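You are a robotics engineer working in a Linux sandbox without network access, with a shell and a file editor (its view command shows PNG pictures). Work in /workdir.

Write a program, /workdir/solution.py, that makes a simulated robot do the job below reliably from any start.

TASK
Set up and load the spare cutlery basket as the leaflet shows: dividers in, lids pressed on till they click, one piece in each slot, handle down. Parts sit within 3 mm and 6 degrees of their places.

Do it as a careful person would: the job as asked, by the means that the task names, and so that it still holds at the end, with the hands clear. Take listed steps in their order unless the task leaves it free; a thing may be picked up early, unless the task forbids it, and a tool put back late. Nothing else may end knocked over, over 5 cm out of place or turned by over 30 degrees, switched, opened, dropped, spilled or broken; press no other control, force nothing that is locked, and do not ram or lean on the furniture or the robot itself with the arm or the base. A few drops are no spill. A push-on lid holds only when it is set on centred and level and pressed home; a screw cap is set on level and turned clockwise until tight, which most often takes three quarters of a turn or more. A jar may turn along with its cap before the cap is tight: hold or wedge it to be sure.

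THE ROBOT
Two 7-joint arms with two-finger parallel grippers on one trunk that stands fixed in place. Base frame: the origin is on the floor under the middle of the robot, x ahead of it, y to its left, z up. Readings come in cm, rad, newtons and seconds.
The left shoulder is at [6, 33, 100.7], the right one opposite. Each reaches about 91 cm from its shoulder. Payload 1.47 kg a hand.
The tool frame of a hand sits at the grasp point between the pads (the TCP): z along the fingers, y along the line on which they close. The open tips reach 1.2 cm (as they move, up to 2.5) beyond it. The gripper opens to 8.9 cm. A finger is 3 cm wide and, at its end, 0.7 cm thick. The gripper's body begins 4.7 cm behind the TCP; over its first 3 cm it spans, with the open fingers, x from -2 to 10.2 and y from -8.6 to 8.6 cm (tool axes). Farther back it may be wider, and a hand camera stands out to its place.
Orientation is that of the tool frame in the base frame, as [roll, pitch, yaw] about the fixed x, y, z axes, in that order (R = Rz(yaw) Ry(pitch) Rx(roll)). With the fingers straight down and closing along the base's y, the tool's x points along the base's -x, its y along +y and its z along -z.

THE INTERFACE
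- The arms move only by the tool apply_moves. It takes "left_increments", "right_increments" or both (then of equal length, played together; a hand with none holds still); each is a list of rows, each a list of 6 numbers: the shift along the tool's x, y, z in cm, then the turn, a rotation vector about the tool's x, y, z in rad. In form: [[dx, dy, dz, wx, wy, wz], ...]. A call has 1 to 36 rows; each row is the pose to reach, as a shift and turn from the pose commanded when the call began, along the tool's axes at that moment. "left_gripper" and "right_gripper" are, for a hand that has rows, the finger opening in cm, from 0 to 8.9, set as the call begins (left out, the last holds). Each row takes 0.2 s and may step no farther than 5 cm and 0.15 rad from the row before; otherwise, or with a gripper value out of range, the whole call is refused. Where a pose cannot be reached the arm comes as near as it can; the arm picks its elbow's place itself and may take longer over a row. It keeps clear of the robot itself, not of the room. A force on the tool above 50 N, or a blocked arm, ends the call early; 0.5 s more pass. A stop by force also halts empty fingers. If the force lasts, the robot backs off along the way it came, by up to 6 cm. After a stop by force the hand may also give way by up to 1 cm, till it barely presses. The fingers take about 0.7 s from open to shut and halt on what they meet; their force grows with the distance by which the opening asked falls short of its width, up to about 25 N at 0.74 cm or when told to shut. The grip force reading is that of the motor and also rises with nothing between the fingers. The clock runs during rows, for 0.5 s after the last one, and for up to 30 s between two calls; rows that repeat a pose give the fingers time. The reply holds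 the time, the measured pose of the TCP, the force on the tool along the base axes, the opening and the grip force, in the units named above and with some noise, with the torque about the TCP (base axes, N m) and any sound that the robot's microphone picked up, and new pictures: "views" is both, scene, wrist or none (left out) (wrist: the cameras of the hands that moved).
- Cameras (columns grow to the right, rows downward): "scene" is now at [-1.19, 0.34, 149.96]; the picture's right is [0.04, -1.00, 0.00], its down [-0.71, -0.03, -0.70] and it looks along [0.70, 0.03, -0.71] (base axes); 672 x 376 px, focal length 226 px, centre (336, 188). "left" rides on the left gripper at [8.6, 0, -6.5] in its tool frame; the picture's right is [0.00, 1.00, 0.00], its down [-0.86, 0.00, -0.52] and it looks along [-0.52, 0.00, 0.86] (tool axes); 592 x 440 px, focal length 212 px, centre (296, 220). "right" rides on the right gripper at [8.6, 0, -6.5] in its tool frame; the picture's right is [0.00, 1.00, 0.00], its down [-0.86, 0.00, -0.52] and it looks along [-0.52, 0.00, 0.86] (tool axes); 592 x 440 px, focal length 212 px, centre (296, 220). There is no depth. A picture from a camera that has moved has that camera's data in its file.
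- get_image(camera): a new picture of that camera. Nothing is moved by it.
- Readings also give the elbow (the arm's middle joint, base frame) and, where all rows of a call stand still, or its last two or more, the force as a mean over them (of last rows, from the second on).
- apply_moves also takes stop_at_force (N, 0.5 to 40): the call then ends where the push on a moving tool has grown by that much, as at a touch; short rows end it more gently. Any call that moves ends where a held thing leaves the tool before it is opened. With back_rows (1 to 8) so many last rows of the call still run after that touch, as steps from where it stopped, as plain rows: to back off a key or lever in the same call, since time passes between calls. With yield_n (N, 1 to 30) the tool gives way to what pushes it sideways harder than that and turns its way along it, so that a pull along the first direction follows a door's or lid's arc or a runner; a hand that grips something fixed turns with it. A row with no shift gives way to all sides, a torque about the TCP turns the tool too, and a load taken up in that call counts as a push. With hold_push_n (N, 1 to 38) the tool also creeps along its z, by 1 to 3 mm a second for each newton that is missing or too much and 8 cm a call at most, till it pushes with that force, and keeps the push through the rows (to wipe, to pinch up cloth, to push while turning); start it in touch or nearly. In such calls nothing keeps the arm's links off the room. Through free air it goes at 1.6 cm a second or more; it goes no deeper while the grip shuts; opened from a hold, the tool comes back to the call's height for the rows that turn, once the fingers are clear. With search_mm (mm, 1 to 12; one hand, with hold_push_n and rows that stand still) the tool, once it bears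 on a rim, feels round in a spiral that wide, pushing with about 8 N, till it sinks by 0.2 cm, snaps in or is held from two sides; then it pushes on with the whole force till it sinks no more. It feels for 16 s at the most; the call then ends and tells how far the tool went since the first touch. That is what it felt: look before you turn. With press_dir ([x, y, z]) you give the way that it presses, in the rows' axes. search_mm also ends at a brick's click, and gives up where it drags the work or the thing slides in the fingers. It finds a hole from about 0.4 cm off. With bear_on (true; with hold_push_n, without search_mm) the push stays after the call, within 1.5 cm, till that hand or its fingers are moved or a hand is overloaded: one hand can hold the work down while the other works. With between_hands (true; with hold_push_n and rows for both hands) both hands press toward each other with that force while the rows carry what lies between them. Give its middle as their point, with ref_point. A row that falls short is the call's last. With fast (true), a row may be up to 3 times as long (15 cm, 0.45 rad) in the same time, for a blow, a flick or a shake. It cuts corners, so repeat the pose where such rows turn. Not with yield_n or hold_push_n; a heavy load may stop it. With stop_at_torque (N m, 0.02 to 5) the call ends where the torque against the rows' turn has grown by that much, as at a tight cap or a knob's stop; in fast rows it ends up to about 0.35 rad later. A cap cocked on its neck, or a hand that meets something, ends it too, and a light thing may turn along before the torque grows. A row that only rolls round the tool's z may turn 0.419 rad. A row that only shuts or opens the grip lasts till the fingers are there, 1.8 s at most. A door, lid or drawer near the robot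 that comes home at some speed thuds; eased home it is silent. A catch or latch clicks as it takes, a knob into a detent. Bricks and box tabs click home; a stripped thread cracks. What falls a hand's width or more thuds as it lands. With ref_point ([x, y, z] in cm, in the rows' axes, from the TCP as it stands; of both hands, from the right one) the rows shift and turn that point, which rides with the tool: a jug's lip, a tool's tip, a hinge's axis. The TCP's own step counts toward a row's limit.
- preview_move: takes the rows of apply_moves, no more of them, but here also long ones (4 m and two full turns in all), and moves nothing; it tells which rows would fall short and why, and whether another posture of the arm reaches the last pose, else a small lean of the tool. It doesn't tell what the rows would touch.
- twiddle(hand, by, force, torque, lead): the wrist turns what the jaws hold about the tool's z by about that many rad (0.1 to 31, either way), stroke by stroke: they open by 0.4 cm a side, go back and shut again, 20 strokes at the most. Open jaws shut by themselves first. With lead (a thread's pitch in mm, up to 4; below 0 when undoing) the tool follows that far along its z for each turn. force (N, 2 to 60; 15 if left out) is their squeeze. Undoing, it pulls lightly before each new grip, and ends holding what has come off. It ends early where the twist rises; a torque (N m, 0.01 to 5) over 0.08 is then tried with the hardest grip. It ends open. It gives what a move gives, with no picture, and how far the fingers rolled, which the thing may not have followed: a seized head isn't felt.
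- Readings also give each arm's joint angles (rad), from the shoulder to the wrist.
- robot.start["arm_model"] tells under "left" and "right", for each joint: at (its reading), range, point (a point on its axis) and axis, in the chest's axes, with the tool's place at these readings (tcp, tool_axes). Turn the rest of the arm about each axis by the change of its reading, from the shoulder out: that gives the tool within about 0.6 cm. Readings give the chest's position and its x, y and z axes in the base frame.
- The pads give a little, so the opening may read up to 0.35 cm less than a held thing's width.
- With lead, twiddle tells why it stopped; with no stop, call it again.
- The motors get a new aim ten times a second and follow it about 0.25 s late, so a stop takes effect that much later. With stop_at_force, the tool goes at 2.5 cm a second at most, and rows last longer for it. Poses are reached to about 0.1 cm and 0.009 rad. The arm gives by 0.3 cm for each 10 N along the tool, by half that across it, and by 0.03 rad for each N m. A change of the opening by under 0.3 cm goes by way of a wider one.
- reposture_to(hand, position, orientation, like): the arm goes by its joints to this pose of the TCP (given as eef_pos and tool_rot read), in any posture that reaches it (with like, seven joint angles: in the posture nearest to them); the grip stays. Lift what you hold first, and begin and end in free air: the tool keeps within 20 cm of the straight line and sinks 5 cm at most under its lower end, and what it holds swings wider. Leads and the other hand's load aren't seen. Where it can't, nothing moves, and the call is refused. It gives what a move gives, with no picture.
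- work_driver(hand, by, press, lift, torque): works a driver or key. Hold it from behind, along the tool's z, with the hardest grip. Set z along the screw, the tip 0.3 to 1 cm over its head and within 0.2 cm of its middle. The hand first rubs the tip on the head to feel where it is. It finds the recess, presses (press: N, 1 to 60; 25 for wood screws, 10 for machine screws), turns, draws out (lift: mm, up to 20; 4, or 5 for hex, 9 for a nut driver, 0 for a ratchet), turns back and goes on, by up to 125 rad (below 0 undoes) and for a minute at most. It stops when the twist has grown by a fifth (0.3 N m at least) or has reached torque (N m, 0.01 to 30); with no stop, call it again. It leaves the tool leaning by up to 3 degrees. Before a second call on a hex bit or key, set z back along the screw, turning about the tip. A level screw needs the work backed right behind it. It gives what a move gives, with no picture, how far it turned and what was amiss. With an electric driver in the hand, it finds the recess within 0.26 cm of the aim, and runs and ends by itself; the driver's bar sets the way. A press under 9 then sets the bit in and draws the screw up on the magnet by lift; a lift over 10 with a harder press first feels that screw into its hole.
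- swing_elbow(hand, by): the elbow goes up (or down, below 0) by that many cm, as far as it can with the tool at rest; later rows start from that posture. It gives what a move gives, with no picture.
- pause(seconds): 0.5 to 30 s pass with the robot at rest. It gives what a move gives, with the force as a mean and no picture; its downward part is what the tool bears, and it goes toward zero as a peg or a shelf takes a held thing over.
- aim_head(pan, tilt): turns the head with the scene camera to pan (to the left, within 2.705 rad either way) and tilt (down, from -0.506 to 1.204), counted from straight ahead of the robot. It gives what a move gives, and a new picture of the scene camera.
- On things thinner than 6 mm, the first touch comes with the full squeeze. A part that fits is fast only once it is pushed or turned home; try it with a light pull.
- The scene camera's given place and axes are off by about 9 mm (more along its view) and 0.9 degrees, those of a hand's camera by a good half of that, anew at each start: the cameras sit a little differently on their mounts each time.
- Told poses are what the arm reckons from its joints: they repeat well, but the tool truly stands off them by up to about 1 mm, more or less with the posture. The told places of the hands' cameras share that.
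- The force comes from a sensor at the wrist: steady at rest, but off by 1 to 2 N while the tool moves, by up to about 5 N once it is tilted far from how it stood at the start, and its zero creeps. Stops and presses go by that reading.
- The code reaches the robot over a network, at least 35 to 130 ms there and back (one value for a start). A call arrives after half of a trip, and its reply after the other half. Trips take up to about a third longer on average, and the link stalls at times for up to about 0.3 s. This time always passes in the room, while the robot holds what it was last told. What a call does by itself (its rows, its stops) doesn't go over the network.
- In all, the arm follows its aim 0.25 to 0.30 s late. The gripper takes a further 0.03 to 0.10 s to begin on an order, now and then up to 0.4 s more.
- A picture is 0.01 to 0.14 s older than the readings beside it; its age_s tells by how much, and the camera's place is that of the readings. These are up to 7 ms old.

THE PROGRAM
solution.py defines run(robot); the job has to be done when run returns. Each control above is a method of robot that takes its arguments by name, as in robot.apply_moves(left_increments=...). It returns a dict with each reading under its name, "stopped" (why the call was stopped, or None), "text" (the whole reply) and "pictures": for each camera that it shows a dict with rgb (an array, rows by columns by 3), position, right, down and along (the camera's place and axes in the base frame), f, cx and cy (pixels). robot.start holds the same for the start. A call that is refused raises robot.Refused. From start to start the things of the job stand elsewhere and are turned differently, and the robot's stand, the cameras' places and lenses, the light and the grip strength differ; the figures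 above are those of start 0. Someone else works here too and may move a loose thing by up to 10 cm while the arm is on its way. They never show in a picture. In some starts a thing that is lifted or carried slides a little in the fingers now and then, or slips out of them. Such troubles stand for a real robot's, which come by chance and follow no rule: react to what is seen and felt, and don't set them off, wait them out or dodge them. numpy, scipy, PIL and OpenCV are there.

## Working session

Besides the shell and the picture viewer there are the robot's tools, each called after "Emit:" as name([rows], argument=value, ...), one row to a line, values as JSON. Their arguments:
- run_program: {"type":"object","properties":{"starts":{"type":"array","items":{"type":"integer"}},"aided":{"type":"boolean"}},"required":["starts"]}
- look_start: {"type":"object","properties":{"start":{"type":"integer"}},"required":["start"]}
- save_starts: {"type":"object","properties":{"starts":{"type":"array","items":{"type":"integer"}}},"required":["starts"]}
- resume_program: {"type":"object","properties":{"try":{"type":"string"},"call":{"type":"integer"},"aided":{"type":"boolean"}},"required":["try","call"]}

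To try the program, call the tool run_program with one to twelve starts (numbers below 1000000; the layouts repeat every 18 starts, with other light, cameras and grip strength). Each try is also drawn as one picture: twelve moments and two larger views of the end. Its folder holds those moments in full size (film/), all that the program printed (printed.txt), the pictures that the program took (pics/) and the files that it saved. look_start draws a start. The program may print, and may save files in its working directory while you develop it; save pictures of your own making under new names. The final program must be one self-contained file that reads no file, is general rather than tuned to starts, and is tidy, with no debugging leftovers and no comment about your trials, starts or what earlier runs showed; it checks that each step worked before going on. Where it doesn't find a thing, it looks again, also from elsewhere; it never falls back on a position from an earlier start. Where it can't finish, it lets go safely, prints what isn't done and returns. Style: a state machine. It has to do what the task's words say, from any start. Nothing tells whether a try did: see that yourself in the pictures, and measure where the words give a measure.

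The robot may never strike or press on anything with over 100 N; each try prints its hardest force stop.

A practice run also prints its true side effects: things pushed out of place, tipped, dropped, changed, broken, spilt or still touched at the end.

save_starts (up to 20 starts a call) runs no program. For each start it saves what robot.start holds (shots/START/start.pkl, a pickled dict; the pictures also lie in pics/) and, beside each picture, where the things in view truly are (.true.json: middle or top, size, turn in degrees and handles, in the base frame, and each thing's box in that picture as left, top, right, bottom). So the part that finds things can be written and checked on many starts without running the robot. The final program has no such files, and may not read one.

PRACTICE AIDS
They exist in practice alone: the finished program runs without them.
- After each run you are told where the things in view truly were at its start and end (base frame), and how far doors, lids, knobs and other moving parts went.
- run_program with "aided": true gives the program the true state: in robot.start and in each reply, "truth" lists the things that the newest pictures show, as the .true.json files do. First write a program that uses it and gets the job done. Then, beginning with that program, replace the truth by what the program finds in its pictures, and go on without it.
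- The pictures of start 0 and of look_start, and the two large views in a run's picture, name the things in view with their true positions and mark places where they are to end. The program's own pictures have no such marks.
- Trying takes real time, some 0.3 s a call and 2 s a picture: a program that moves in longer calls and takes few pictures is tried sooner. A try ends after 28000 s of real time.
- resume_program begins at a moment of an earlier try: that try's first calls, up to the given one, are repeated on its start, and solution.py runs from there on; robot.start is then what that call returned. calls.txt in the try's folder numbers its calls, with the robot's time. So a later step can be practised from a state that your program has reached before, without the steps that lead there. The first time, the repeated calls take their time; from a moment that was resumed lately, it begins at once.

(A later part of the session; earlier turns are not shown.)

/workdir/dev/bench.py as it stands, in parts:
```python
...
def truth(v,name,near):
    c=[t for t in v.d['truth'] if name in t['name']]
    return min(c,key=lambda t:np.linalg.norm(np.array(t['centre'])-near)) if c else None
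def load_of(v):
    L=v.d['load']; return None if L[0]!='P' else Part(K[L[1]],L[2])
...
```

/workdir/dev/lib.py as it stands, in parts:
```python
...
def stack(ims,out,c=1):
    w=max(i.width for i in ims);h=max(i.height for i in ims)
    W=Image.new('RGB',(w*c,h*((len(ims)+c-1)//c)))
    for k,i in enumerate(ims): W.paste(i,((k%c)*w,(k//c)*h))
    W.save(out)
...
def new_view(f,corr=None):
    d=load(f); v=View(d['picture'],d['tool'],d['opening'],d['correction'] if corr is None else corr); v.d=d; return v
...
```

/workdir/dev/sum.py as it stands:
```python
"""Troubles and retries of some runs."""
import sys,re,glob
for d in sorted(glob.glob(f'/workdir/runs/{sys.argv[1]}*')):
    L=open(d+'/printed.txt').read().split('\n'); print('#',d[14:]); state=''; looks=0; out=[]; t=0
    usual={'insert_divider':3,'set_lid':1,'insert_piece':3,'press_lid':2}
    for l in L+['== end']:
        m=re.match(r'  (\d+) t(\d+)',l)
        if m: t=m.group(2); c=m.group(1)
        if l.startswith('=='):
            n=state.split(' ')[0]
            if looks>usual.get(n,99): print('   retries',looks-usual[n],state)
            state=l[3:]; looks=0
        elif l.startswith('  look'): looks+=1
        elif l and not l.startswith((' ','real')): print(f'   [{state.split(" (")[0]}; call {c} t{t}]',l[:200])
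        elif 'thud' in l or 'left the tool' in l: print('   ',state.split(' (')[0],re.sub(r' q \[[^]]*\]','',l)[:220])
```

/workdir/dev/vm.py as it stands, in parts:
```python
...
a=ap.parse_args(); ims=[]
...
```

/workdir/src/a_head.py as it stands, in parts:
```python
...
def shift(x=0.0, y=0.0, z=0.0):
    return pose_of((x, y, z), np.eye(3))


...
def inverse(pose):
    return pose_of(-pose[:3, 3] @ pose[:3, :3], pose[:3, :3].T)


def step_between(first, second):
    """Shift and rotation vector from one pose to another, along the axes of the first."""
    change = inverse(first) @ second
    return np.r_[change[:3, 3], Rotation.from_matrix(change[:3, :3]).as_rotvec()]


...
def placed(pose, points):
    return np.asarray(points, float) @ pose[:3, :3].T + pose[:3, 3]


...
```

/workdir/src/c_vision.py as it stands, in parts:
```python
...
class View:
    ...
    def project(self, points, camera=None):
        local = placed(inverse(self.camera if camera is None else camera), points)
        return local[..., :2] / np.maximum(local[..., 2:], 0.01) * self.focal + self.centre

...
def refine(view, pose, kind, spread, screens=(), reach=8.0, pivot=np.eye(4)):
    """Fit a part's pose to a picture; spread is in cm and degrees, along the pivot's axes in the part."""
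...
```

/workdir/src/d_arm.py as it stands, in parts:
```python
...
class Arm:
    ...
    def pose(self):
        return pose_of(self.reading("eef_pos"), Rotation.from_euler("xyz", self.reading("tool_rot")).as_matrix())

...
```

```bash
cd /workdir && cat dev/fake.py; python3 dev/sum.py 015 | cut -c1-220 | head -80
```

```text
"""Kinematic stand-in: no physics, no vision.  python3 dev/fake.py X0 Y0 seed [v]"""
from lib import *
import lib, traceback
G=lib.__dict__
class FakeRobot:
    class Refused(Exception): pass
    def __init__(s,verbose):
        s.start=load('/workdir/shots/6/start.pkl'); s.r={k:v for k,v in s.start.items() if k!='pictures'}; s.L=linkages(); s.v=verbose; s.t=0; s.n=0; s.width=0; s.worst=0
    def setp(s,h,p,q):
        s.r[h+'_eef_pos']=p[:3,3].tolist(); s.r[h+'_tool_rot']=Rotation.from_matrix(p[:3,:3]).as_euler('xyz').tolist(); s.r[h+'_joint angles']=list(q)
    def reply(s,stopped=None,text=''): s.n+=1; return dict(s.r,text=text,stopped=stopped)
    def apply_moves(s,**a):
        for h in ('left','right'):
            if h+'_increments' in a:
                p0=tool_of(s.r,h); q=np.array([s.r[h+'_joint angles']]); rows=a[h+'_increments']; text=''
                p=p0@nudge(np.array(rows[-1])); q,st=s.L[h].solve(np.array([p]),q,ease=(0.3,)*6)
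                if np.isinf(st[0]): text='out of reach'
                else: s.worst=max(s.worst,st[0])
                s.setp(h,p,q[0]); s.t+=.2*len(rows)+.7
                if h+'_gripper' in a:
                    g=a[h+'_gripper']; s.r[h+'_gripper_width']=g if g>0 else s.width
                if s.v: print('   ',h[0],'move',show(p),np.round(q[0],1),np.round(st,1))
        return s.reply(text=text+' heard: snap')
    def reposture_to(s,hand,position,orientation,like):
        s.t+=1+np.abs(np.array(like)-s.r[hand+'_joint angles']).max()*1.6
        p=pose_of(position,Rotation.from_euler('xyz',orientation).as_matrix()); s.setp(hand,p,like)
        if s.v: print('   ',hand[0],'swing',show(p),np.round(like,1))
        return s.reply()
def scene(X0,Y0,seed):
    rng=np.random.default_rng(seed); parts=[Part(DIVIDER,shift(X0,Y0+d,MAT_Z)) for d in (5.2,0,-5.2)]
    for k,ys in zip(PIECES,((41.5,37.1,32.7),(27.9,22.8,17.7),(-18.3,-22.7,-27.1),(-31.6,-36,-40.4))): parts+=[Part(k,shift(X0+5.5,Y0+y,76.2)) for y in ys]
    for y in (39,18,-16,-37):
        for _ in range(500):
            if abs(y)>30 and rng.random()<.3: p=shift(X0+rng.uniform(0,10),Y0+np.sign(y)*rng.uniform(49,54),MAT_Z-.8)@turn('z',rng.uniform(0,180))
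            else: p=shift(X0+rng.uniform(-4.5,0),Y0+y+rng.uniform(-4,5),MAT_Z)@turn('z',rng.uniform(0,180))
            if clearance(skin(boxes_at(p,LID.boxes)),[b for o in parts for b in o.boxes()+boxes_at(o.pose,o.kind.holder)])>1.0: break
        parts.append(Part(LID,p))
    return shift(X0+16.2,Y0-1.95,MAT_Z),parts
class FakeView:
    def tint_at(s,n,p): return np.full(len(p),50.)
def simulate(X0,Y0,seed,verbose=False):
    R=FakeRobot(verbose); job=Job(R); B,parts=scene(X0,Y0,seed)
    Arm.look=lambda s: FakeView()
    G['guess_baskets']=lambda v,c: [B]
    G['calibrate']=lambda v,b: (np.eye(4),Fit(b,1))
    G['refine']=lambda views,pose,*a,**k: Fit(pose,1)
    def fp(view,kind,centre,size,*a,**k):
        src=job.bench.loose if job.bench.front is not None else parts
        return [p.pose for p in src if p.kind is kind and (np.abs(middle_of(p)[:2]-centre)<size).all()]
    G['find_parts']=fp
    close=Arm.__dict__.get('_close') or Arm.close; Arm._close=close
    def cl(s,l,w): R.width=w; close(s,l,w); R.width=0
    Arm.close=cl
    state=State.FIND_BASKET; log=[]; t=time.process_time()
    while state is not State.DONE:
        try:
            if verbose: print(state.name,job.todo[0].label if job.todo else '')
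            was=state; state=getattr(job,state.name.lower())()
            if was is State.CHOOSE and state is State.PICK: log.append(job.plan.arm.side[0]+str(job.plan.grip)+('R' if job.plan.relay else ''))
            if len(log)>40: raise Trouble('loop')
        except Trouble as e:
            log.append(f'!! {job.todo[0].label if job.todo else ""} {state.name}: {e}')
            if verbose: traceback.print_exc()
            break
    print((X0,Y0,seed),'t %.0f calls %d cpu %.0f worst %.1f'%(R.t,R.n,time.process_time()-t,R.worst),*log,flush=True); return job
if __name__=='__main__':
    if len(sys.argv)>3: simulate(float(sys.argv[1]),float(sys.argv[2]),int(sys.argv[3]),len(sys.argv)>4)
    else:
        from multiprocessing import Pool
        seed=int(sys.argv[1]) if len(sys.argv)>1 else 0
        def one(a): simulate(*a)
        with Pool(2) as P: P.map(one,[(x,y,seed*100+i) for i,(x,y) in enumerate(((63,-5.5),(63,4.5),(58,-.5),(53,-.5),(53,-5.5),(48,4.5),(48,-10.5),(48,-15.5),(48,-.5),(48,-5.5),(43,-5.5),(43,-.5)))],1)
# 015_start20
   [finish ; call 550 t1010] The basket is set up and loaded.
# 015_start21
   retries 1 set_lid lid 1 (call 85, cpu 24, real 304)
   [set_lid lid 2; call 108 t199] lid 2: the part slipped out of the fingers
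    find_basket lid 2   109 t200 r rep  [38.78, 4.98, 89.7] F [0.1, 0.4, 0.3] w 0.0 stopped (right hand): the held thing left the tool; the commanded pose is now the measured one
   [find_basket lid 2; call 109 t200] lid 2: the move ended early
   retries 1 set_lid lid 4 (call 170, cpu 37, real 626)
   [insert_piece cake fork 1; call 418 t777] cake fork 1: the handle does not go into its slot
   retries 2 insert_piece cake fork 1 (call 396, cpu 78, real 1413)
   [find_basket cake fork 1; call 440 t795] cake fork 1: the left arm fell short
   [find_basket cake fork 1; call 440 t795] cake fork 1: the left arm found no free way
# 015_start22
    insert_piece dinner fork 1   195 t343 l app 4 [62.73, 16.27, 93.23] F [-0.2, 0.3, 0.4] w 0.0 heard: thud
   [insert_piece dinner fork 1; call 195 t343] dinner fork 1: the part slipped out of the fingers
    find_basket dinner fork 1   196 t344 r app 1 [34.93, -44.24, 105.3] F [-0.1, 0.2, -0.3] w 0.0 stopped in row 1 (left hand): the held thing left the tool; the commanded pose is now the measured one
   [find_basket dinner fork 1; call 196 t344] dinner fork 1: the move ended early
   [insert_piece dinner fork 3; call 325 t596] dinner fork 3: the handle does not go into its slot
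   retries 2 insert_piece dinner fork 3 (call 303, cpu 59, real 1062)
   [find_basket dinner fork 3; call 380 t643] dinner fork 3: the left arm found no free way
   [find_basket dinner fork 3; call 404 t659] dinner fork 3: the left arm found no free way
# 015_start24
   retries 1 set_lid lid 3 (call 130, cpu 28, real 470)
    pick dinner fork 1   174 t311 l app 5 [51.15, 36.25, 83.98] F [-0.5, -0.7, 0.0] w 0.0 stopped in row 5 (left hand): the held thing left the tool; the commanded pose is now the measured one
   [pick dinner fork 1; call 174 t311] dinner fork 1: the part slipped out of the fingers
   [hand_over dinner fork 1; call 195 t352] dinner fork 1: the left arm found no free way
   [hand_over dinner fork 1; call 203 t376] dinner fork 1: the dinner fork does not sit in the fingers as it should
```

```bash
cd /workdir && awk '/== pick cake fork 1/,/== recover/' runs/015_start21/printed.txt | sed 's/ q \[[^]]*\]//' | cut -c1-230
```

```text
== pick cake fork 1 (call 377, cpu 75, real 1362)
  378 t699 l rep  [34.89, 44.29, 105.29] F [-1.4, -0.1, 0.9] w 4.59
  379 t702 r rep  [56.15, -28.78, 87.13] F [-0.1, 0.0, 0.4] w 2.75
  look v0380_pick_r.pkl
     T cake fork [61.1, -28.8, 76.2] -90.0 90 [75.8, 76.7]
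     T cake fork [61.1, -33.2, 76.2] -90.0 90 [75.8, 76.7]
     T cake fork [61.1, -37.6, 76.2] -90.0 90 [75.8, 76.7]
     fit cake fork share 1.00 moved [-0.09  0.02 -0.04] [ 0.02  0.88 -0.53] at [ 55.44 -28.84  76.11] [  0.02   0.88 179.87]
     fit cake fork share 0.96 moved [ 0.58 -0.06 -0.03] [ 0.09  0.28 -1.81] at [ 55.43 -33.31  76.16] [   0.08    0.28 -179.65]
     fit cake fork share 0.99 moved [-0.06 -0.   -0.05] [-0.2   0.79  0.36] at [ 55.4  -37.71  76.12] [  -0.2     0.79 -179.56]
  381 t704 r app 4 [56.06, -28.92, 81.02] F [-0.4, 0.0, 0.4] w 2.75
  382 t706 r app 9 [56.09, -28.85, 78.02] F [-0.3, 0.4, 0.2] w 2.75
  383 t707 r app 1 [56.09, -28.85, 78.02] F [-0.2, 0.1, 0.3] w 1.4
  384 t709 r app 6 [56.06, -28.83, 84.03] F [-0.3, 0.1, -0.3] w 1.4
== hand_over cake fork 1 (call 384, cpu 75, real 1379)
  385 t714 r app 9 [46.03, -28.82, 99.99] F [-0.2, 0.2, -0.2] w 1.4
  386 t717 r rep  [42.98, -4.88, 93.75] F [0.0, -0.3, 0.0] w 1.4
  387 t719 r app 6 [47.94, -4.98, 83.68] F [-0.2, -0.1, 0.1] w 1.4
  388 t720 l app 1 [34.95, 44.28, 105.32] F [-1.2, -0.2, 1.1] w 3.13
  389 t722 l rep  [48.02, 11.32, 85.92] F [-1.7, -0.2, 1.0] w 3.13
  look v0390_hand_over_r.pkl
     T cake fork [48.0, 0.0, 82.0] 0.0 90 [81.5, 82.4]
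     HELD cake fork truth - model [0.08 0.04 0.22] truth 0.0 90 model [ 0.28 -0.08 90.05]
     fit cake fork share 0.80 moved [-0.1  -0.03  0.13] [-0.   -0.49 -0.04] at [47.95 -0.13 81.94] [ 0.28 -0.57 90.01]
  look v0391_hand_over_l.pkl
     T cake fork [48.0, 0.0, 82.0] 0.0 90 [81.5, 82.4]
     HELD cake fork truth - model [0.05 0.13 0.06] truth 0.0 90 model [ 0.28 -0.57 90.01]
     fit Head share 0.95 moved [0.16 0.14 0.  ] [ 0.01 -2.   -0.07] at [47.81 -7.55 81.76] [ 0.29 -2.56 89.93]
  392 t723 l app 2 [47.81, 9.73, 85.49] F [-1.3, -0.4, 0.7] w 3.13
  393 t726 l app 9 [47.84, 7.13, 83.08] F [-1.5, -0.1, 1.2] w 3.13
  394 t727 l app 1 [47.86, 7.15, 83.09] F [-0.7, 0.0, 1.0] w 1.89
  395 t728 r app 1 [47.97, -4.95, 83.76] F [0.0, 0.0, 0.2] w 2.81
  396 t730 r app 4 [48.03, -5.45, 90.68] F [-0.2, 0.0, 0.1] w 2.81
== insert_piece cake fork 1 (call 396, cpu 78, real 1413)
  397 t732 r rep  [34.89, -44.27, 105.26] F [-0.4, 0.1, 0.1] w 2.81
  398 t734 l app 4 [47.9, 7.2, 93.08] F [-1.5, -0.1, 0.4] w 1.89
  399 t737 l rep  [49.42, -18.22, 106.23] F [-1.0, -0.3, 0.7] w 1.89
  400 t738 l app 4 [49.42, -18.05, 101.13] F [-0.9, -0.2, 0.5] w 1.89
  look v0401_insert_piece_l.pkl
     T cake fork [51.9, -16.7, 94.4] -87.0 15 [86.9, 102.0]
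     HELD cake fork truth - model [ 0.16  0.07 -0.04] truth -87.0 15 model [ 144.35  -72.73 -143.04]
     fit cake fork share 0.58 moved [ 0.   -0.02  0.01] [0.05 0.86 0.03] at [ 51.65 -16.79  94.42] [ 142.8   -73.44 -141.36]
     fit Assembly share 0.77 moved [0.01 0.03 0.03] [-0.05 -0.13  0.41] at [ 64.12 -12.57  74.83] [-0.05 -0.13  0.48]
  402 t741 l app 9 [63.52, -17.73, 99.18] F [-1.2, -0.6, 0.6] w 1.84
  look v0403_insert_piece_l.pkl
     T cake fork [66.1, -16.4, 92.5] -94.0 16 [84.9, 100.1]
     HELD cake fork truth - model [ 0.24  0.1  -0.  ] truth -94.0 16 model [ 145.76  -72.85 -144.03]
     fit cake fork share 0.77 moved [-0.    0.01 -0.  ] [-0.1   0.24 -0.12] at [ 65.84 -16.48  92.5 ] [ 144.9   -72.98 -143.24]
     fit lid share 0.80 moved [ 0.1 -0.1  0. ] [ 0.    0.   -0.25] at [ 64.21 -15.63  82.7 ] [0.   0.   0.22]
  404 t745 l app 16 [63.61, -17.87, 97.5] F [-1.2, -0.4, 2.0] w 1.84 stopped in row 13 (left hand): the force on the tool changed by as much as was asked; the commanded pose now lies on the row's line, as far along as the tool got
  405 t748 l app 14 [65.84, -16.32, 98.2] F [-1.8, 0.2, 2.2] w 1.84 stopped in row 10 (left hand): the force on the tool changed by as much as was asked; the commanded pose now lies on the row's line, as far along as the tool got
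  406 t751 l app 7 [63.59, -17.92, 99.22] F [-0.9, -0.4, 0.4] w 1.84
  look v0407_insert_piece_l.pkl
     T cake fork [66.4, -16.5, 92.6] -95.0 19 [85.1, 100.1]
     HELD cake fork truth - model [0.45 0.17 0.08] truth -95.0 19 model [ 144.75  -72.93 -143.4 ]
     fit cake fork share 0.75 moved [-0.    0.02 -0.01] [-0.09 -2.09 -1.09] at [ 66.17 -16.54  92.59] [ 145.57  -70.59 -144.36]
     fit lid share 0.64 moved [ 0.06 -0.09 -0.  ] [ 0.    0.   -0.25] at [ 64.18 -15.62  82.7 ] [0.   0.   0.23]
  408 t754 l app 16 [63.49, -17.91, 97.46] F [-1.0, -0.7, 2.2] w 1.84 stopped in row 13 (left hand): the force on the tool changed by as much as was asked; the commanded pose now lies on the row's line, as far along as the tool go
  409 t757 l app 13 [65.6, -16.54, 98.14] F [-1.3, 0.2, 1.8] w 1.84 stopped in row 9 (left hand): the force on the tool changed by as much as was asked; the commanded pose now lies on the row's line, as far along as the tool got
  410 t759 l app 7 [63.67, -17.88, 99.16] F [-1.3, -0.4, 0.7] w 1.84
  look v0411_insert_piece_l.pkl
     T cake fork [66.5, -16.5, 92.5] -96.0 19 [85.0, 100.0]
     HELD cake fork truth - model [0.56 0.12 0.02] truth -96.0 19 model [ 144.88  -72.76 -143.41]
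     fit cake fork share 0.67 moved [-0.    0.   -0.01] [-0.09 -1.78 -0.62] at [ 66.13 -16.56  92.54] [ 146.29  -70.94 -144.99]
     fit lid share 0.71 moved [ 0.   -0.11  0.  ] [-0.   -0.   -0.21] at [ 64.11 -15.64  82.7 ] [-0.   -0.    0.27]
  412 t762 l app 16 [63.3, -17.9, 97.74] F [-1.0, -0.5, 1.8] w 1.84 stopped in row 11 (left hand): the force on the tool changed by as much as was asked; the commanded pose now lies on the row's line, as far along as the tool got
  413 t766 l app 13 [66.22, -15.85, 98.38] F [-1.0, -0.4, 2.1] w 1.84 stopped in row 11 (left hand): the force on the tool changed by as much as was asked; the commanded pose now lies on the row's line, as far along as the tool go
  414 t768 l app 7 [63.31, -17.97, 99.43] F [-1.7, 0.2, 0.7] w 1.84
  look v0415_insert_piece_l.pkl
     T cake fork [65.8, -16.7, 92.7] -97.0 17 [85.1, 100.2]
     HELD cake fork truth - model [0.03 0.   0.18] truth -97.0 17 model [ 144.9   -73.15 -143.3 ]
     fit cake fork share 0.86 moved [-0.   -0.02 -0.  ] [ 0.01 -0.32 -0.05] at [ 65.81 -16.71  92.52] [ 145.37  -72.86 -143.77]
     fit lid share 0.70 moved [ 0.02 -0.08  0.  ] [ 0.   -0.   -0.33] at [ 64.13 -15.61  82.7 ] [ 0.   -0.    0.15]
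  416 t772 l app 16 [63.61, -17.91, 97.51] F [-1.2, -0.5, 1.5] w 1.84 stopped in row 15 (left hand): the force on the tool changed by as much as was asked; the commanded pose now lies on the row's line, as far along as the tool go
  417 t775 l app 13 [65.7, -16.39, 98.22] F [-0.8, 0.2, 0.9] w 1.84 stopped in row 9 (left hand): the force on the tool changed by as much as was asked; the commanded pose now lies on the row's line, as far along as the tool got
  418 t777 l app 7 [63.51, -17.83, 99.18] F [-1.1, -0.2, 0.5] w 1.81
cake fork 1: the handle does not go into its slot
== recover cake fork 1 (call 418, cpu 81, real 1498)
```

```bash
cd /workdir && awk '/== pick dinner fork 3/,/== recover/' runs/015_start22/printed.txt | sed 's/ q \[[^]]*\]//' | cut -c1-230 | head -90; grep -h "HELD" runs/015_start2*/printed.txt | wc -l
```

```text
== pick dinner fork 3 (call 285, cpu 57, real 1013)
  286 t513 r app 1 [74.45, 1.75, 100.6] F [-0.1, 0.9, -0.4] w 2.8
  287 t519 r rep  [63.29, 1.49, 91.76] F [-0.8, 0.8, -0.3] w 2.8
  288 t520 r app 4 [63.27, 1.51, 86.65] F [-0.9, 0.9, -0.1] w 2.8
  look v0289_pick_r.pkl
     T dinner fork [62.7, 7.2, 75.2] 7.0 90 [74.8, 75.7]
     fit dinner fork share 0.79 moved [-0.32  0.01 -0.1 ] [-0.   -0.05  0.11] at [62.84  6.57 76.1 ] [-0.   -0.05 96.5 ]
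  290 t522 r app 4 [63.46, 0.84, 80.57] F [-0.1, 0.3, -0.1] w 2.8
  291 t524 r app 9 [63.54, 0.84, 77.68] F [-0.4, 0.8, 0.8] w 2.84
  292 t525 r app 1 [63.54, 0.85, 77.64] F [-0.6, 0.9, 1.8] w 1.4
  293 t527 r app 6 [63.52, 0.75, 83.65] F [-0.2, 0.7, -0.6] w 1.4
== hand_over dinner fork 3 (call 293, cpu 58, real 1038)
  294 t528 r rep  [62.98, 1.52, 83.35] F [0.1, 0.5, -0.5] w 1.4
  295 t529 l app 1 [34.91, 44.25, 105.27] F [0.4, 0.5, 0.1] w 3.68
  296 t532 l rep  [63.0, 20.74, 85.49] F [-0.4, 0.7, 0.6] w 3.68
  look v0297_hand_over_r.pkl
     T dinner fork [62.9, 7.9, 81.0] 0.0 90 [80.5, 81.4]
     HELD dinner fork truth - model [-0.04  0.57 -0.76] truth 0.0 90 model [-0.09  0.11 90.22]
     fit dinner fork share 0.75 moved [-0.47 -0.13 -0.03] [-0.04  0.91 -0.26] at [63.09  6.85 81.64] [-0.13  1.02 89.95]
  look v0298_hand_over_l.pkl
     T dinner fork [62.9, 7.9, 81.0] 0.0 90 [80.5, 81.4]
     HELD dinner fork truth - model [-0.19  1.05 -0.64] truth 0.0 90 model [-0.13  1.02 89.95]
     fit Head share 0.54 moved [0.06 0.26 0.  ] [-0.   -1.3  -0.04] at [62.82 -2.88 81.72] [-0.13 -0.28 89.92]
  299 t533 l app 3 [62.78, 18.7, 84.47] F [-0.3, 0.4, 0.9] w 3.68
  300 t536 l app 9 [62.88, 15.84, 82.38] F [-0.1, 0.1, 1.0] w 3.68
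  301 t537 l app 1 [62.86, 15.85, 82.37] F [-0.8, 0.2, 0.9] w 2.48
  302 t538 r app 1 [62.98, 1.55, 83.36] F [-0.4, 0.4, -0.2] w 2.8
  303 t539 r app 4 [62.96, 1.49, 90.4] F [-0.3, 0.5, -0.2] w 2.8
== insert_piece dinner fork 3 (call 303, cpu 59, real 1062)
  304 t544 r rep  [34.94, -44.26, 105.32] F [-0.2, 0.2, 0.2] w 2.8
  305 t547 l app 4 [62.87, 15.9, 92.39] F [-0.1, 0.4, 0.1] w 2.48
  306 t549 l rep  [63.87, -1.59, 115.03] F [1.1, 0.8, -2.0] w 2.48
  307 t551 l app 6 [63.9, -1.59, 104.96] F [1.3, 1.2, -1.8] w 2.48
  look v0308_insert_piece_l.pkl
     T dinner fork [67.0, -0.1, 97.4] -88.0 17 [87.7, 107.1]
     HELD dinner fork truth - model [ 0.38 -0.1   0.81] truth -88.0 17 model [ 144.94  -72.5  -143.69]
     fit dinner fork share 0.88 moved [-0.   -0.04 -0.04] [ 0.17 -3.86 -0.02] at [67.16 -0.04 96.72] [ 150.96  -69.21 -149.89]
     fit Assembly share 0.72 moved [ 0.07 -0.16  0.18] [-0.1  -0.11 -0.23] at [79.44 -7.52 74.98] [-0.1  -0.11 -0.25]
  309 t553 l app 6 [71.61, -1.33, 103.11] F [1.3, 1.2, -2.1] w 2.48
  look v0310_insert_piece_l.pkl
     T dinner fork [74.2, 0.1, 95.3] -88.0 14 [85.5, 105.2]
     T dinner fork [82.7, 1.6, 85.0] -90.0 1 [75.2, 94.8]
     T dinner fork [79.4, 1.5, 85.0] -92.0 0 [75.2, 94.8]
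     HELD dinner fork truth - model [-0.11 -0.06  0.64] truth -88.0 14 model [ 145.86  -72.7  -144.95]
     fit dinner fork share 0.77 moved [-0.  0. -0.] [-0.    0.12 -0.02] at [74.29  0.16 94.66] [ 145.6   -72.79 -144.68]
     fit lid share 0.74 moved [0.  0.1 0. ] [ 0.   -0.   -0.09] at [79.55  1.58 82.7 ] [ 0.   -0.   -0.34]
  311 t557 l app 16 [71.57, -1.3, 100.96] F [0.9, 1.4, 1.4] w 2.48
  312 t562 l app 14 [75.62, 1.43, 101.51] F [1.4, 1.5, 0.1] w 2.48 stopped in row 13 (left hand): the force on the tool changed by as much as was asked; the commanded pose now lies on the row's line, as far along as the tool got
  313 t564 l app 8 [71.53, -1.35, 102.95] F [1.1, 1.1, -2.1] w 2.48
  look v0314_insert_piece_l.pkl
     T dinner fork [74.0, 0.1, 95.2] -88.0 14 [85.4, 105.0]
     T dinner fork [82.7, 1.6, 85.0] -90.0 1 [75.2, 94.8]
     T dinner fork [79.4, 1.5, 85.0] -92.0 0 [75.2, 94.8]
     HELD dinner fork truth - model [-0.13 -0.06  0.72] truth -88.0 14 model [ 143.91  -73.19 -143.15]
     fit dinner fork share 0.82 moved [-0.  0. -0.] [-0.08  0.01 -0.31] at [74.13  0.2  94.48] [ 143.01  -73.01 -142.29]
     fit lid share 0.72 moved [0.02 0.09 0.  ] [ 0.   -0.   -0.11] at [79.57  1.57 82.7 ] [ 0.   -0.   -0.36]
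  315 t568 l app 16 [71.54, -1.36, 100.92] F [0.7, 1.0, 0.5] w 2.48
  316 t572 l app 13 [75.53, 1.38, 101.5] F [1.3, 1.6, 0.5] w 2.48 stopped in row 12 (left hand): the force on the tool changed by as much as was asked; the commanded pose now lies on the row's line, as far along as the tool got
  317 t574 l app 8 [71.48, -1.32, 102.97] F [1.1, 1.1, -1.8] w 2.48
  look v0318_insert_piece_l.pkl
     T dinner fork [74.0, 0.2, 95.2] -88.0 14 [85.4, 105.1]
     T dinner fork [82.7, 1.6, 85.0] -90.0 1 [75.2, 94.8]
     T dinner fork [79.4, 1.5, 85.0] -92.0 0 [75.2, 94.8]
     HELD dinner fork truth - model [-0.07 -0.01  0.7 ] truth -88.0 14 model [ 143.74  -73.15 -142.66]
     fit dinner fork share 0.81 moved [-0.   -0.01 -0.01] [ 0.02 -0.53 -0.78] at [74.14  0.31 94.53] [ 142.78  -72.26 -141.63]
     fit lid share 0.74 moved [0.03 0.08 0.  ] [ 0.   -0.   -0.07] at [79.59  1.56 82.7 ] [ 0.   -0.   -0.33]
  319 t578 l app 16 [71.22, -1.32, 100.95] F [0.7, 1.3, 0.8] w 2.48
  320 t583 l app 12 [75.57, 1.32, 101.52] F [1.6, 1.0, 0.9] w 2.48 stopped in row 11 (left hand): the force on the tool changed by as much as was asked; the commanded pose now lies on the row's line, as far along as the tool got
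  321 t585 l app 8 [71.57, -1.3, 103.01] F [1.5, 0.7, -2.0] w 2.48
  look v0322_insert_piece_l.pkl
     T dinner fork [74.0, 0.1, 95.2] -89.0 12 [85.4, 105.1]
     T dinner fork [82.7, 1.6, 85.0] -90.0 1 [75.2, 94.8]
     T dinner fork [79.4, 1.5, 85.0] -92.0 0 [75.2, 94.8]
     HELD dinner fork truth - model [-0.21 -0.05  0.67] truth -89.0 12 model [ 145.43  -73.1  -144.36]
     fit dinner fork share 0.79 moved [-0.  0.  0.] [-0.01  1.06 -0.12] at [74.07  0.17 94.5 ] [ 142.99  -73.88 -141.82]
     fit lid share 0.68 moved [0.03 0.08 0.  ] [ 0.   -0.   -0.12] at [79.58  1.56 82.7 ] [ 0.   -0.   -0.38]
  323 t589 l app 16 [71.83, -1.25, 100.92] F [1.5, 1.2, -0.2] w 2.48 stopped in row 16 (left hand): the force on the tool changed by as much as was asked; the commanded pose now lies on the row's line, as far along as the tool got
  324 t594 l app 13 [75.94, 1.5, 101.45] F [1.4, 0.7, -0.5] w 2.48 stopped in row 12 (left hand): the force on the tool changed by as much as was asked; the commanded pose now lies on the row's line, as far along as the tool got
  325 t596 l app 8 [71.89, -1.16, 102.72] F [1.4, 1.3, -2.3] w 2.48
dinner fork 3: the handle does not go into its slot
== recover dinner fork 3 (call 325, cpu 62, real 1182)
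125
```

```bash
cd /workdir && cat dev/vm.py; export OMP_NUM_THREADS=1; cat > tmp/tw.py <<'E'
import sys; sys.path.insert(0,'/workdir/dev')
from bench import *
ims=[]
for f in sys.argv[1:]:
    v=new_view(f); L=load_of(v); p=v.tool@L.pose
    c=v.project(placed(p,[(L.kind.length,0,0)]))[0]
    raw=Image.fromarray(v.d['picture']['rgb'])
    box_=(296-60,int(c[1])-55,296+60,int(c[1])+45)
    im=raw.crop(box_).resize((600,500),Image.BICUBIC)
    t=truth(v,L.kind.name,placed(p,(L.kind.length/2,0,0)))
    ImageDraw.Draw(im).text((3,3),f"{f[-40:]} {L.kind.name} yaw {t['yaw']} tilt {t['tilt']}",fill=(255,255,0)); ims.append(im)
stack(ims,'tmp/a.png',2)
E
python3 tmp/tw.py runs/015_start21/v0401* runs/015_start21/v0403* runs/015_start21/v0411* runs/015_start21/v0415*
```

```text
from lib import *
import argparse
ap=argparse.ArgumentParser(); ap.add_argument('files',nargs='+'); ap.add_argument('-c',type=int,default=3); ap.add_argument('-s',type=float,default=1); ap.add_argument('--crop')
a=ap.parse_args(); ims=[]
for f in a.files:
    im=Image.fromarray(load(f)['picture']['rgb'])
    if a.crop: im=im.crop(tuple(map(int,a.crop.split(','))))
    im=im.resize((int(im.width*a.s),int(im.height*a.s)),Image.BICUBIC); ImageDraw.Draw(im).text((3,3),f[5:],fill=(255,255,0)); ims.append(im)
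stack(ims,'/workdir/tmp/a.png',min(a.c,len(ims)))
```

View /workdir/tmp/a.png

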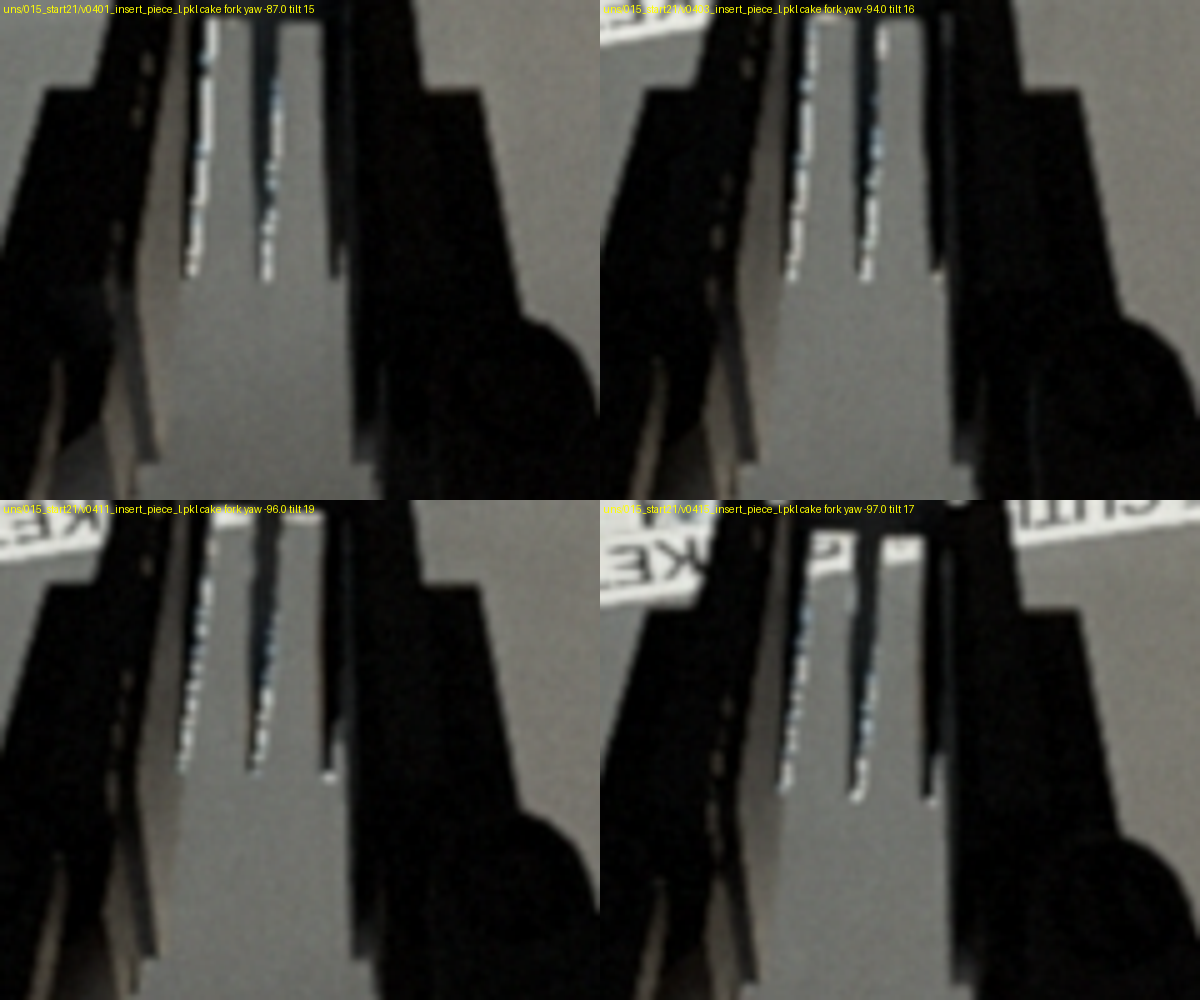

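```bash
cd /workdir && export OMP_NUM_THREADS=1; python3 dev/vm.py runs/015_start21/v0401* runs/015_start21/v0415* -c 2 -s 3 --crop 190,0,400,400
```

```text
(no output)
```

View /workdir/tmp/a.png

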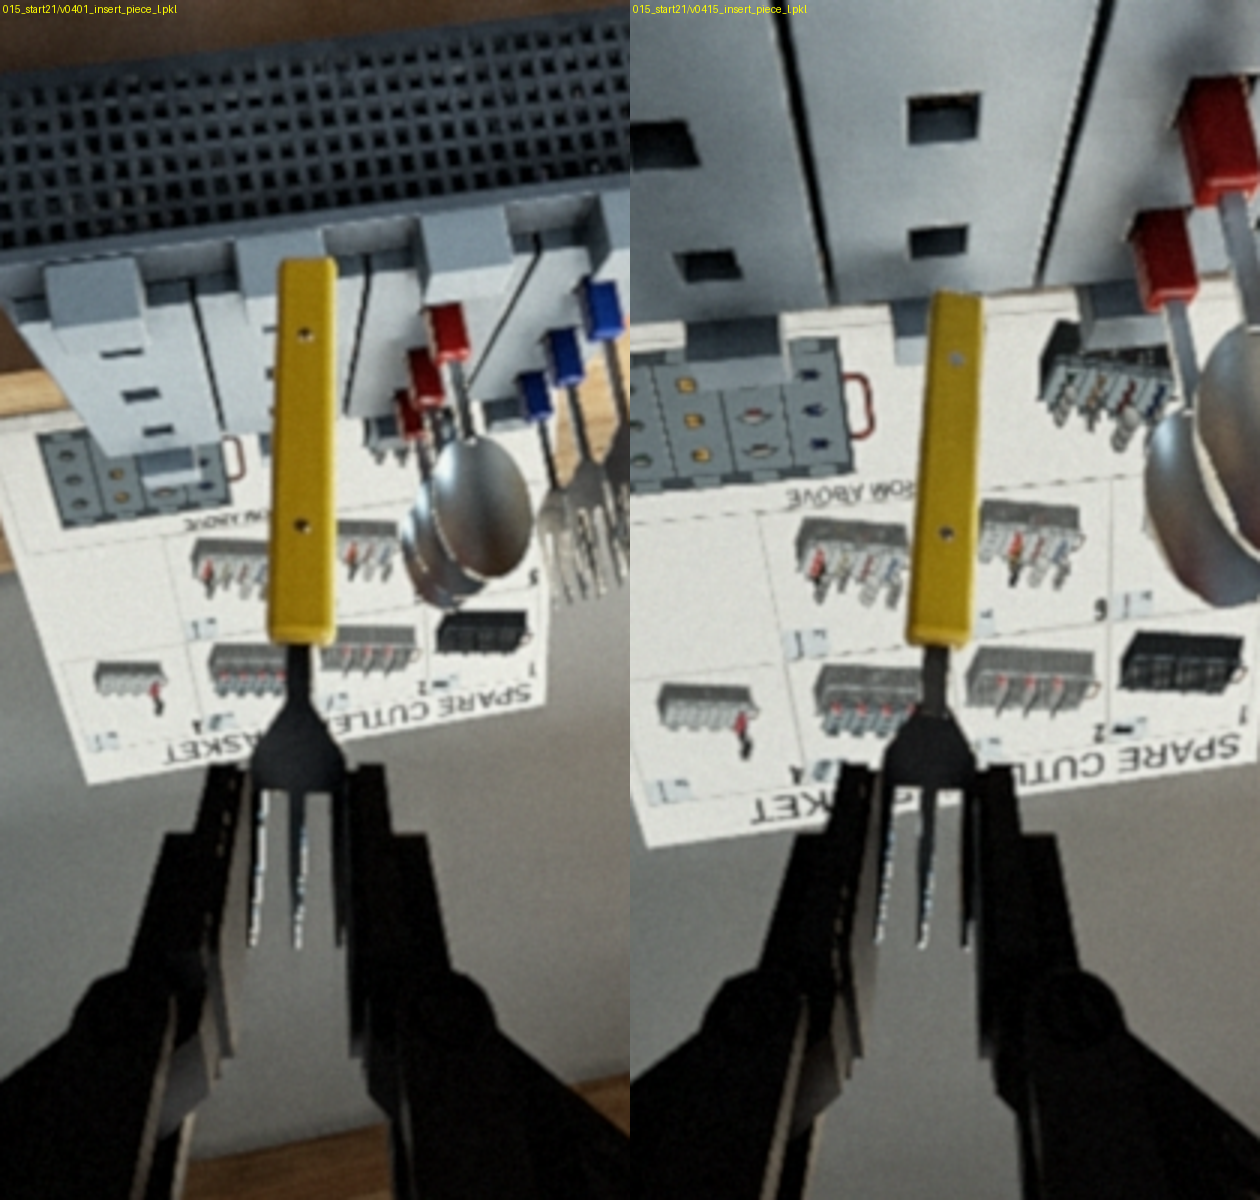

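```bash
cd /workdir && export OMP_NUM_THREADS=1; cat > tmp/tw2.py <<'E'
import sys; sys.path.insert(0,'/workdir/dev')
from bench import *
def true_twist(t,p):
    # truth yaw is heading of the piece's width axis (?), model's for comparison
    y=p[:3,1]; return (t['yaw']-np.degrees(np.arctan2(y[1],y[0]))+90)%180-90
rows=[]
for f in sorted(glob.glob('/workdir/runs/01[3-9]*/v*insert_piece*')):
    v=new_view(f); L=load_of(v)
    if L is None: continue
    k=L.kind; p=v.tool@L.pose
    t=truth(v,k.name,placed(p,(k.length/2,0,0)))
    if t is None: continue
    pads=shift(*placed(inverse(L.pose),(0,0,1.5)))
    f0=refine(v,p,k,(0.01,0.1,0.12,2,4,2),(),14,pads)
    fit=refine(v,f0.pose,k,(0.3,0.1,0.12,40,2,2),(),3,pads)
    d=step_between(p@pads,fit.pose@pads)
    print(f[14:37],k.name[:8].ljust(8),'truth',t['yaw'],t['tilt'],'prior %.1f'%true_twist(t,p),'after %.1f'%true_twist(t,fit.pose),'sh %.2f'%fit.share,np.round(d[:3],2),np.round(np.degrees(d[3:]),1),np.round(t['centre']-placed(fit.pose,(k.length/2,0,0)),2))
E
python3 tmp/tw2.py
```

```text
014_start1/v0209_insert dinner f truth -90.0 2 prior -0.2 after -8.8 sh 0.89 [-0.11  0.04 -0.07] [ 8.6  0.4 -0.2] [ 0.15 -0.09 -0.01]
014_start1/v0211_insert dinner f truth -91.0 1 prior -0.7 after 6.0 sh 0.48 [ 0.02 -0.03 -0.02] [-6.8  0.4  0.6] [ 0.25  0.   -0.17]
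014_start1/v0213_insert dinner f truth -91.0 1 prior -0.6 after -6.4 sh 0.52 [ 0.12  0.05 -0.02] [ 5.9  0.1 -0.6] [ 0.19 -0.14 -0.12]
014_start1/v0216_insert dinner f truth -90.0 1 prior -0.0 after 3.8 sh 0.73 [-0.03  0.04 -0.04] [-3.9  0.   0.1] [ 0.18 -0.11  0.03]
014_start1/v0219_insert dinner f truth -91.0 1 prior -0.5 after 5.6 sh 0.64 [ 0.03 -0.04 -0.02] [-6.1  0.3  0.1] [ 0.21 -0.01 -0.03]
014_start1/v0222_insert dinner f truth -90.0 1 prior 0.1 after 1.2 sh 0.95 [ 0.23 -0.04  0.  ] [-1.1 -4.6 -0.1] [-0.46 -0.08 -0.23]
014_start1/v0225_insert dinner f truth -91.0 4 prior -0.5 after -0.1 sh 0.58 [-0.02  0.02 -0.03] [-0.4  2.6 -0.2] [ 0.09 -0.11  0.01]
014_start1/v0254_insert dinner f truth -91.0 2 prior -0.9 after -0.9 sh 0.73 [ 0.05 -0.05 -0.05] [ 0.   0.8 -0.6] [ 0.27 -0.16 -0.28]
014_start1/v0256_insert dinner f truth -91.0 1 prior -0.9 after 1.0 sh 0.61 [-0.15  0.01 -0.04] [-1.8 -0.1  0.3] [ 0.19 -0.06  0.01]
014_start1/v0258_insert dinner f truth -91.0 1 prior -0.9 after 9.0 sh 0.62 [ 0.05 -0.02 -0.01] [-9.9 -0.   0.3] [ 0.32 -0.   -0.06]
014_start1/v0261_insert dinner f truth -91.0 2 prior -0.9 after 3.4 sh 0.47 [ 0.    0.03 -0.03] [-4.3  0.3 -0. ] [ 0.25 -0.1  -0.  ]
014_start1/v0264_insert dinner f truth -91.0 1 prior -0.9 after 13.5 sh 0.64 [ 0.14 -0.07 -0.01] [-14.4   0.3   0.4] [ 0.3  -0.03 -0.15]
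014_start1/v0267_insert dinner f truth -92.0 2 prior -1.5 after 3.2 sh 0.79 [ 0.    0.02 -0.05] [-4.7 -3.3  0.2] [-0.25 -0.05  0.  ]
014_start1/v0270_insert dinner f truth -91.0 4 prior -0.7 after -0.7 sh 0.91 [-0.22  0.03 -0.06] [ 0.   2.3 -0.1] [ 0.12 -0.03  0.2 ]
014_start1/v0273_insert dinner f truth -91.0 2 prior -1.1 after 2.4 sh 0.80 [ 0.01  0.03 -0.03] [-3.5 -2.9  0.1] [-0.24 -0.06 -0.01]
014_start1/v0276_insert dinner f truth -91.0 4 prior -0.6 after -1.0 sh 0.84 [-0.19 -0.02 -0.05] [ 0.3  2.1 -0. ] [ 0.17 -0.02  0.18]
015_start20/v0192_inser dinner f truth -88.0 16 prior -0.4 after -3.3 sh 0.80 [-0.08  0.03 -0.03] [ 3.  -0.1  0.3] [ 0.2   0.03 -0.04]
015_start20/v0194_inser dinner f truth -88.0 16 prior -0.1 after -3.9 sh 0.83 [-0.09 -0.   -0.02] [ 3.9 -0.   0.1] [0.14 0.03 0.02]
015_start20/v0223_inser dinner f truth -88.0 15 prior -0.3 after -3.3 sh 0.88 [-0.06  0.06 -0.04] [ 3.2 -0.2  0.5] [ 0.25 -0.03  0.01]
015_start20/v0225_inser dinner f truth -88.0 15 prior -0.2 after -4.6 sh 0.83 [-0.1   0.05  0.  ] [ 4.5 -0.2  0.2] [ 0.26 -0.05  0.02]
015_start20/v0254_inser dinner f truth -88.0 15 prior -0.4 after -3.1 sh 0.86 [-0.1   0.07 -0.03] [2.8 0.3 0. ] [ 0.26  0.01 -0.04]
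015_start20/v0256_inser dinner f truth -88.0 16 prior -0.4 after -5.3 sh 0.85 [-0.1   0.01  0.01] [ 5.  -0.3  0.2] [ 0.27 -0.01  0.01]
015_start20/v0286_inser soup spo truth -87.0 16 prior 0.3 after -1.8 sh 0.94 [-0.1   0.07 -0.04] [ 2.2 -0.1 -0.1] [0.19 0.01 0.04]
015_start20/v0288_inser soup spo truth -88.0 17 prior -0.2 after 0.7 sh 0.96 [-0.27  0.   -0.08] [-0.8 -0.1  0.4] [ 0.03 -0.09  0.09]
015_start20/v0317_inser soup spo truth -88.0 17 prior -0.5 after 2.0 sh 0.88 [-0.23  0.04 -0.07] [-2.5 -0.7  0.1] [ 0.06 -0.02  0.13]
015_start20/v0319_inser soup spo truth -88.0 17 prior -0.3 after 0.9 sh 0.75 [-0.15  0.13 -0.03] [-1.1 -0.3  0.6] [ 0.14 -0.05  0.09]
015_start20/v0348_inser soup spo truth -88.0 17 prior -0.5 after 1.8 sh 0.55 [-0.06 -0.01 -0.04] [-2.3 -1.3  0.1] [0.2  0.01 0.08]
015_start20/v0350_inser soup spo truth -87.0 16 prior 0.4 after 5.4 sh 0.61 [ 0.04 -0.06 -0.04] [-5.   0.4  0.2] [ 0.27  0.09 -0.09]
015_start20/v0382_inser cake for truth -88.0 14 prior 0.0 after 3.3 sh 0.79 [ 0.05  0.05 -0.  ] [-3.3  0.9  0.1] [ 0.39 -0.   -0.13]
015_start20/v0384_inser cake for truth -87.0 15 prior 0.7 after 0.2 sh 0.79 [0.06 0.01 0.  ] [ 0.4  0.3 -0.1] [ 0.38 -0.02 -0.14]
015_start20/v0415_inser cake for truth -88.0 15 prior 0.1 after 3.3 sh 0.76 [ 0.03  0.07 -0.01] [-3.1  0.6  0.5] [ 0.36 -0.07 -0.1 ]
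015_start20/v0417_inser cake for truth -87.0 15 prior 0.8 after 1.8 sh 0.67 [-0.08  0.02 -0.02] [-0.9 -0.4  0.4] [ 0.27 -0.03 -0.03]
015_start20/v0446_inser cake for truth -90.0 16 prior -2.4 after -8.6 sh 0.83 [ 0.12 -0.1   0.03] [ 6.2  1.  -0.4] [ 0.23  0.18 -0.18]
015_start20/v0448_inser cake for truth -90.0 17 prior -2.7 after -2.5 sh 0.74 [ 0.08 -0.07  0.02] [-0.2  0.2 -0.4] [ 0.2   0.16 -0.09]
015_start20/v0479_inser coffee s truth -88.0 16 prior -0.6 after -0.8 sh 0.98 [-0.1  -0.11 -0.04] [ 0.2  1.2 -0. ] [0.13 0.16 0.09]
015_start20/v0481_inser coffee s truth -88.0 16 prior -0.9 after -0.4 sh 1.00 [-0.11 -0.03 -0.04] [-0.5 -0.4 -0.1] [0.15 0.19 0.11]
015_start20/v0511_inser coffee s truth -87.0 16 prior 0.4 after -1.0 sh 0.93 [-0.04 -0.11 -0.04] [ 1.4  0.7 -0.3] [0.11 0.13 0.12]
015_start20/v0513_inser coffee s truth -88.0 16 prior -0.6 after -1.3 sh 0.98 [-0.11 -0.04 -0.05] [ 0.6  0.  -0.2] [0.16 0.21 0.07]
015_start20/v0543_inser coffee s truth -88.0 15 prior -0.3 after -0.9 sh 0.95 [-0.06 -0.14 -0.03] [ 0.5  1.5 -0.3] [ 0.17  0.22 -0.02]
015_start20/v0545_inser coffee s truth -88.0 17 prior -0.9 after -0.6 sh 0.95 [-0.11 -0.01 -0.04] [-0.4 -0.5 -0.1] [0.09 0.23 0.06]
015_start21/v0208_inser dinner f truth -89.0 16 prior -0.6 after -4.6 sh 0.82 [-0.19 -0.04 -0.07] [ 4.1 -0.4  0.1] [0.1  0.09 0.01]
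015_start21/v0210_inser dinner f truth -88.0 16 prior -0.7 after -3.6 sh 0.80 [-0.08 -0.08 -0.03] [ 2.9  0.2 -0.3] [ 0.09  0.16 -0.08]
015_start21/v0239_inser dinner f truth -88.0 17 prior -0.6 after 0.2 sh 0.77 [-0.03 -0.09 -0.03] [-0.7 -0.4  0.2] [ 0.13  0.09 -0.03]
015_start21/v0241_inser dinner f truth -88.0 17 prior -0.1 after -0.1 sh 0.77 [-0.03 -0.02 -0.01] [ 0.  -0.2 -0.1] [0.13 0.06 0.01]
015_start21/v0270_inser dinner f truth -92.0 16 prior -4.2 after 2.0 sh 0.77 [-0.18 -0.11 -0.06] [-6.3 -0.5  0. ] [0.06 0.15 0.1 ]
015_start21/v0272_inser dinner f truth -92.0 16 prior -4.2 after 53.6 sh 0.58 [-0.   -0.07 -0.03] [-56.5  -0.7   0.7] [-0.03  0.07 -0.12]
015_start21/v0302_inser soup spo truth -88.0 18 prior -0.2 after 6.6 sh 0.68 [ 0.04 -0.07 -0.01] [-6.9 -0.4  0.1] [ 0.34  0.1  -0.02]
015_start21/v0304_inser soup spo truth -88.0 17 prior -0.6 after 0.1 sh 0.74 [-0.02 -0.05 -0.02] [-0.7  0.1 -0.3] [ 0.34  0.11 -0.04]
015_start21/v0336_inser soup spo truth -88.0 17 prior 0.0 after 4.0 sh 0.64 [ 0.06 -0.08  0.  ] [-4.   0.3 -0.1] [ 0.43  0.15 -0.1 ]
015_start21/v0338_inser soup spo truth -87.0 17 prior 0.2 after 0.1 sh 0.68 [-0.1  -0.02  0.02] [ 0.1 -0.3  0.1] [0.27 0.12 0.12]
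015_start21/v0369_inser soup spo truth -88.0 15 prior -0.2 after 2.1 sh 0.65 [ 0.02 -0.06  0.01] [-2.1  1.5  1. ] [ 0.27  0.11 -0.03]
015_start21/v0371_inser soup spo truth -87.0 17 prior 0.0 after 0.2 sh 0.60 [0.05 0.02 0.03] [-0.2 -0.1  0.1] [ 0.31  0.12 -0.09]
015_start21/v0401_inser cake for truth -87.0 15 prior 0.4 after 5.0 sh 0.61 [ 0.05 -0.06  0.02] [-4.6  1.   0.1] [ 0.29  0.12 -0.06]
015_start21/v0403_inser cake for truth -94.0 16 prior -6.9 after -1.6 sh 0.81 [-0.13 -0.03 -0.02] [-5.4 -0.2 -0. ] [0.17 0.07 0.11]
015_start21/v0407_inser cake for truth -95.0 19 prior -7.6 after -3.7 sh 0.74 [-0.2  -0.02 -0.04] [-4.2 -2.8 -1.2] [0.08 0.02 0.18]
015_start21/v0411_inser cake for truth -96.0 19 prior -8.7 after 0.3 sh 0.84 [-0.16 -0.08 -0.02] [-9.3 -2.3 -0.7] [0.25 0.06 0.11]
015_start21/v0415_inser cake for truth -97.0 17 prior -9.8 after -8.3 sh 0.89 [-0.15 -0.06 -0.03] [-1.5 -0.7 -0.2] [-0.11  0.01  0.3 ]
015_start22/v0245_inser dinner f truth -88.0 16 prior 0.2 after -63.2 sh 0.83 [-0.01  0.11  0.01] [65.5 -0.1 -1.3] [ 0.14  0.15 -0.33]
015_start22/v0247_inser dinner f truth -88.0 15 prior -0.6 after -6.2 sh 0.62 [-0.09 -0.02 -0.03] [ 5.7 -0.1 -0.1] [ 0.24  0.08 -0.22]
015_start22/v0277_inser dinner f truth -89.0 16 prior -1.5 after -1.4 sh 0.64 [-0.05 -0.   -0.02] [-0.  -0.3 -0.1] [ 0.34 -0.03 -0.14]
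015_start22/v0279_inser dinner f truth -89.0 16 prior -1.4 after -4.1 sh 0.73 [-0.01 -0.02 -0.  ] [ 2.7 -0.1 -0.3] [ 0.35  0.04 -0.18]
015_start22/v0308_inser dinner f truth -88.0 17 prior -0.5 after 2.3 sh 0.94 [-0.04 -0.07 -0.04] [-2.9 -3.9 -0.2] [-0.18 -0.06  0.72]
015_start22/v0310_inser dinner f truth -88.0 14 prior -0.1 after -4.6 sh 0.91 [-0.03 -0.04 -0.02] [ 4.5  0.2 -0.3] [-0.12 -0.04  0.67]
015_start22/v0314_inser dinner f truth -88.0 14 prior 0.1 after -4.3 sh 0.91 [-0.06 -0.06 -0.02] [ 4.2 -0.1 -0.7] [-0.17 -0.08  0.78]
015_start22/v0318_inser dinner f truth -88.0 14 prior -0.3 after -5.0 sh 0.95 [-0.04 -0.08 -0.03] [ 4.5 -0.5 -1.2] [-0.18 -0.08  0.71]
015_start22/v0322_inser dinner f truth -89.0 12 prior -1.2 after -4.8 sh 0.94 [-0.03 -0.07 -0.03] [ 3.5  1.1 -0.5] [-0.1  -0.03  0.73]
```

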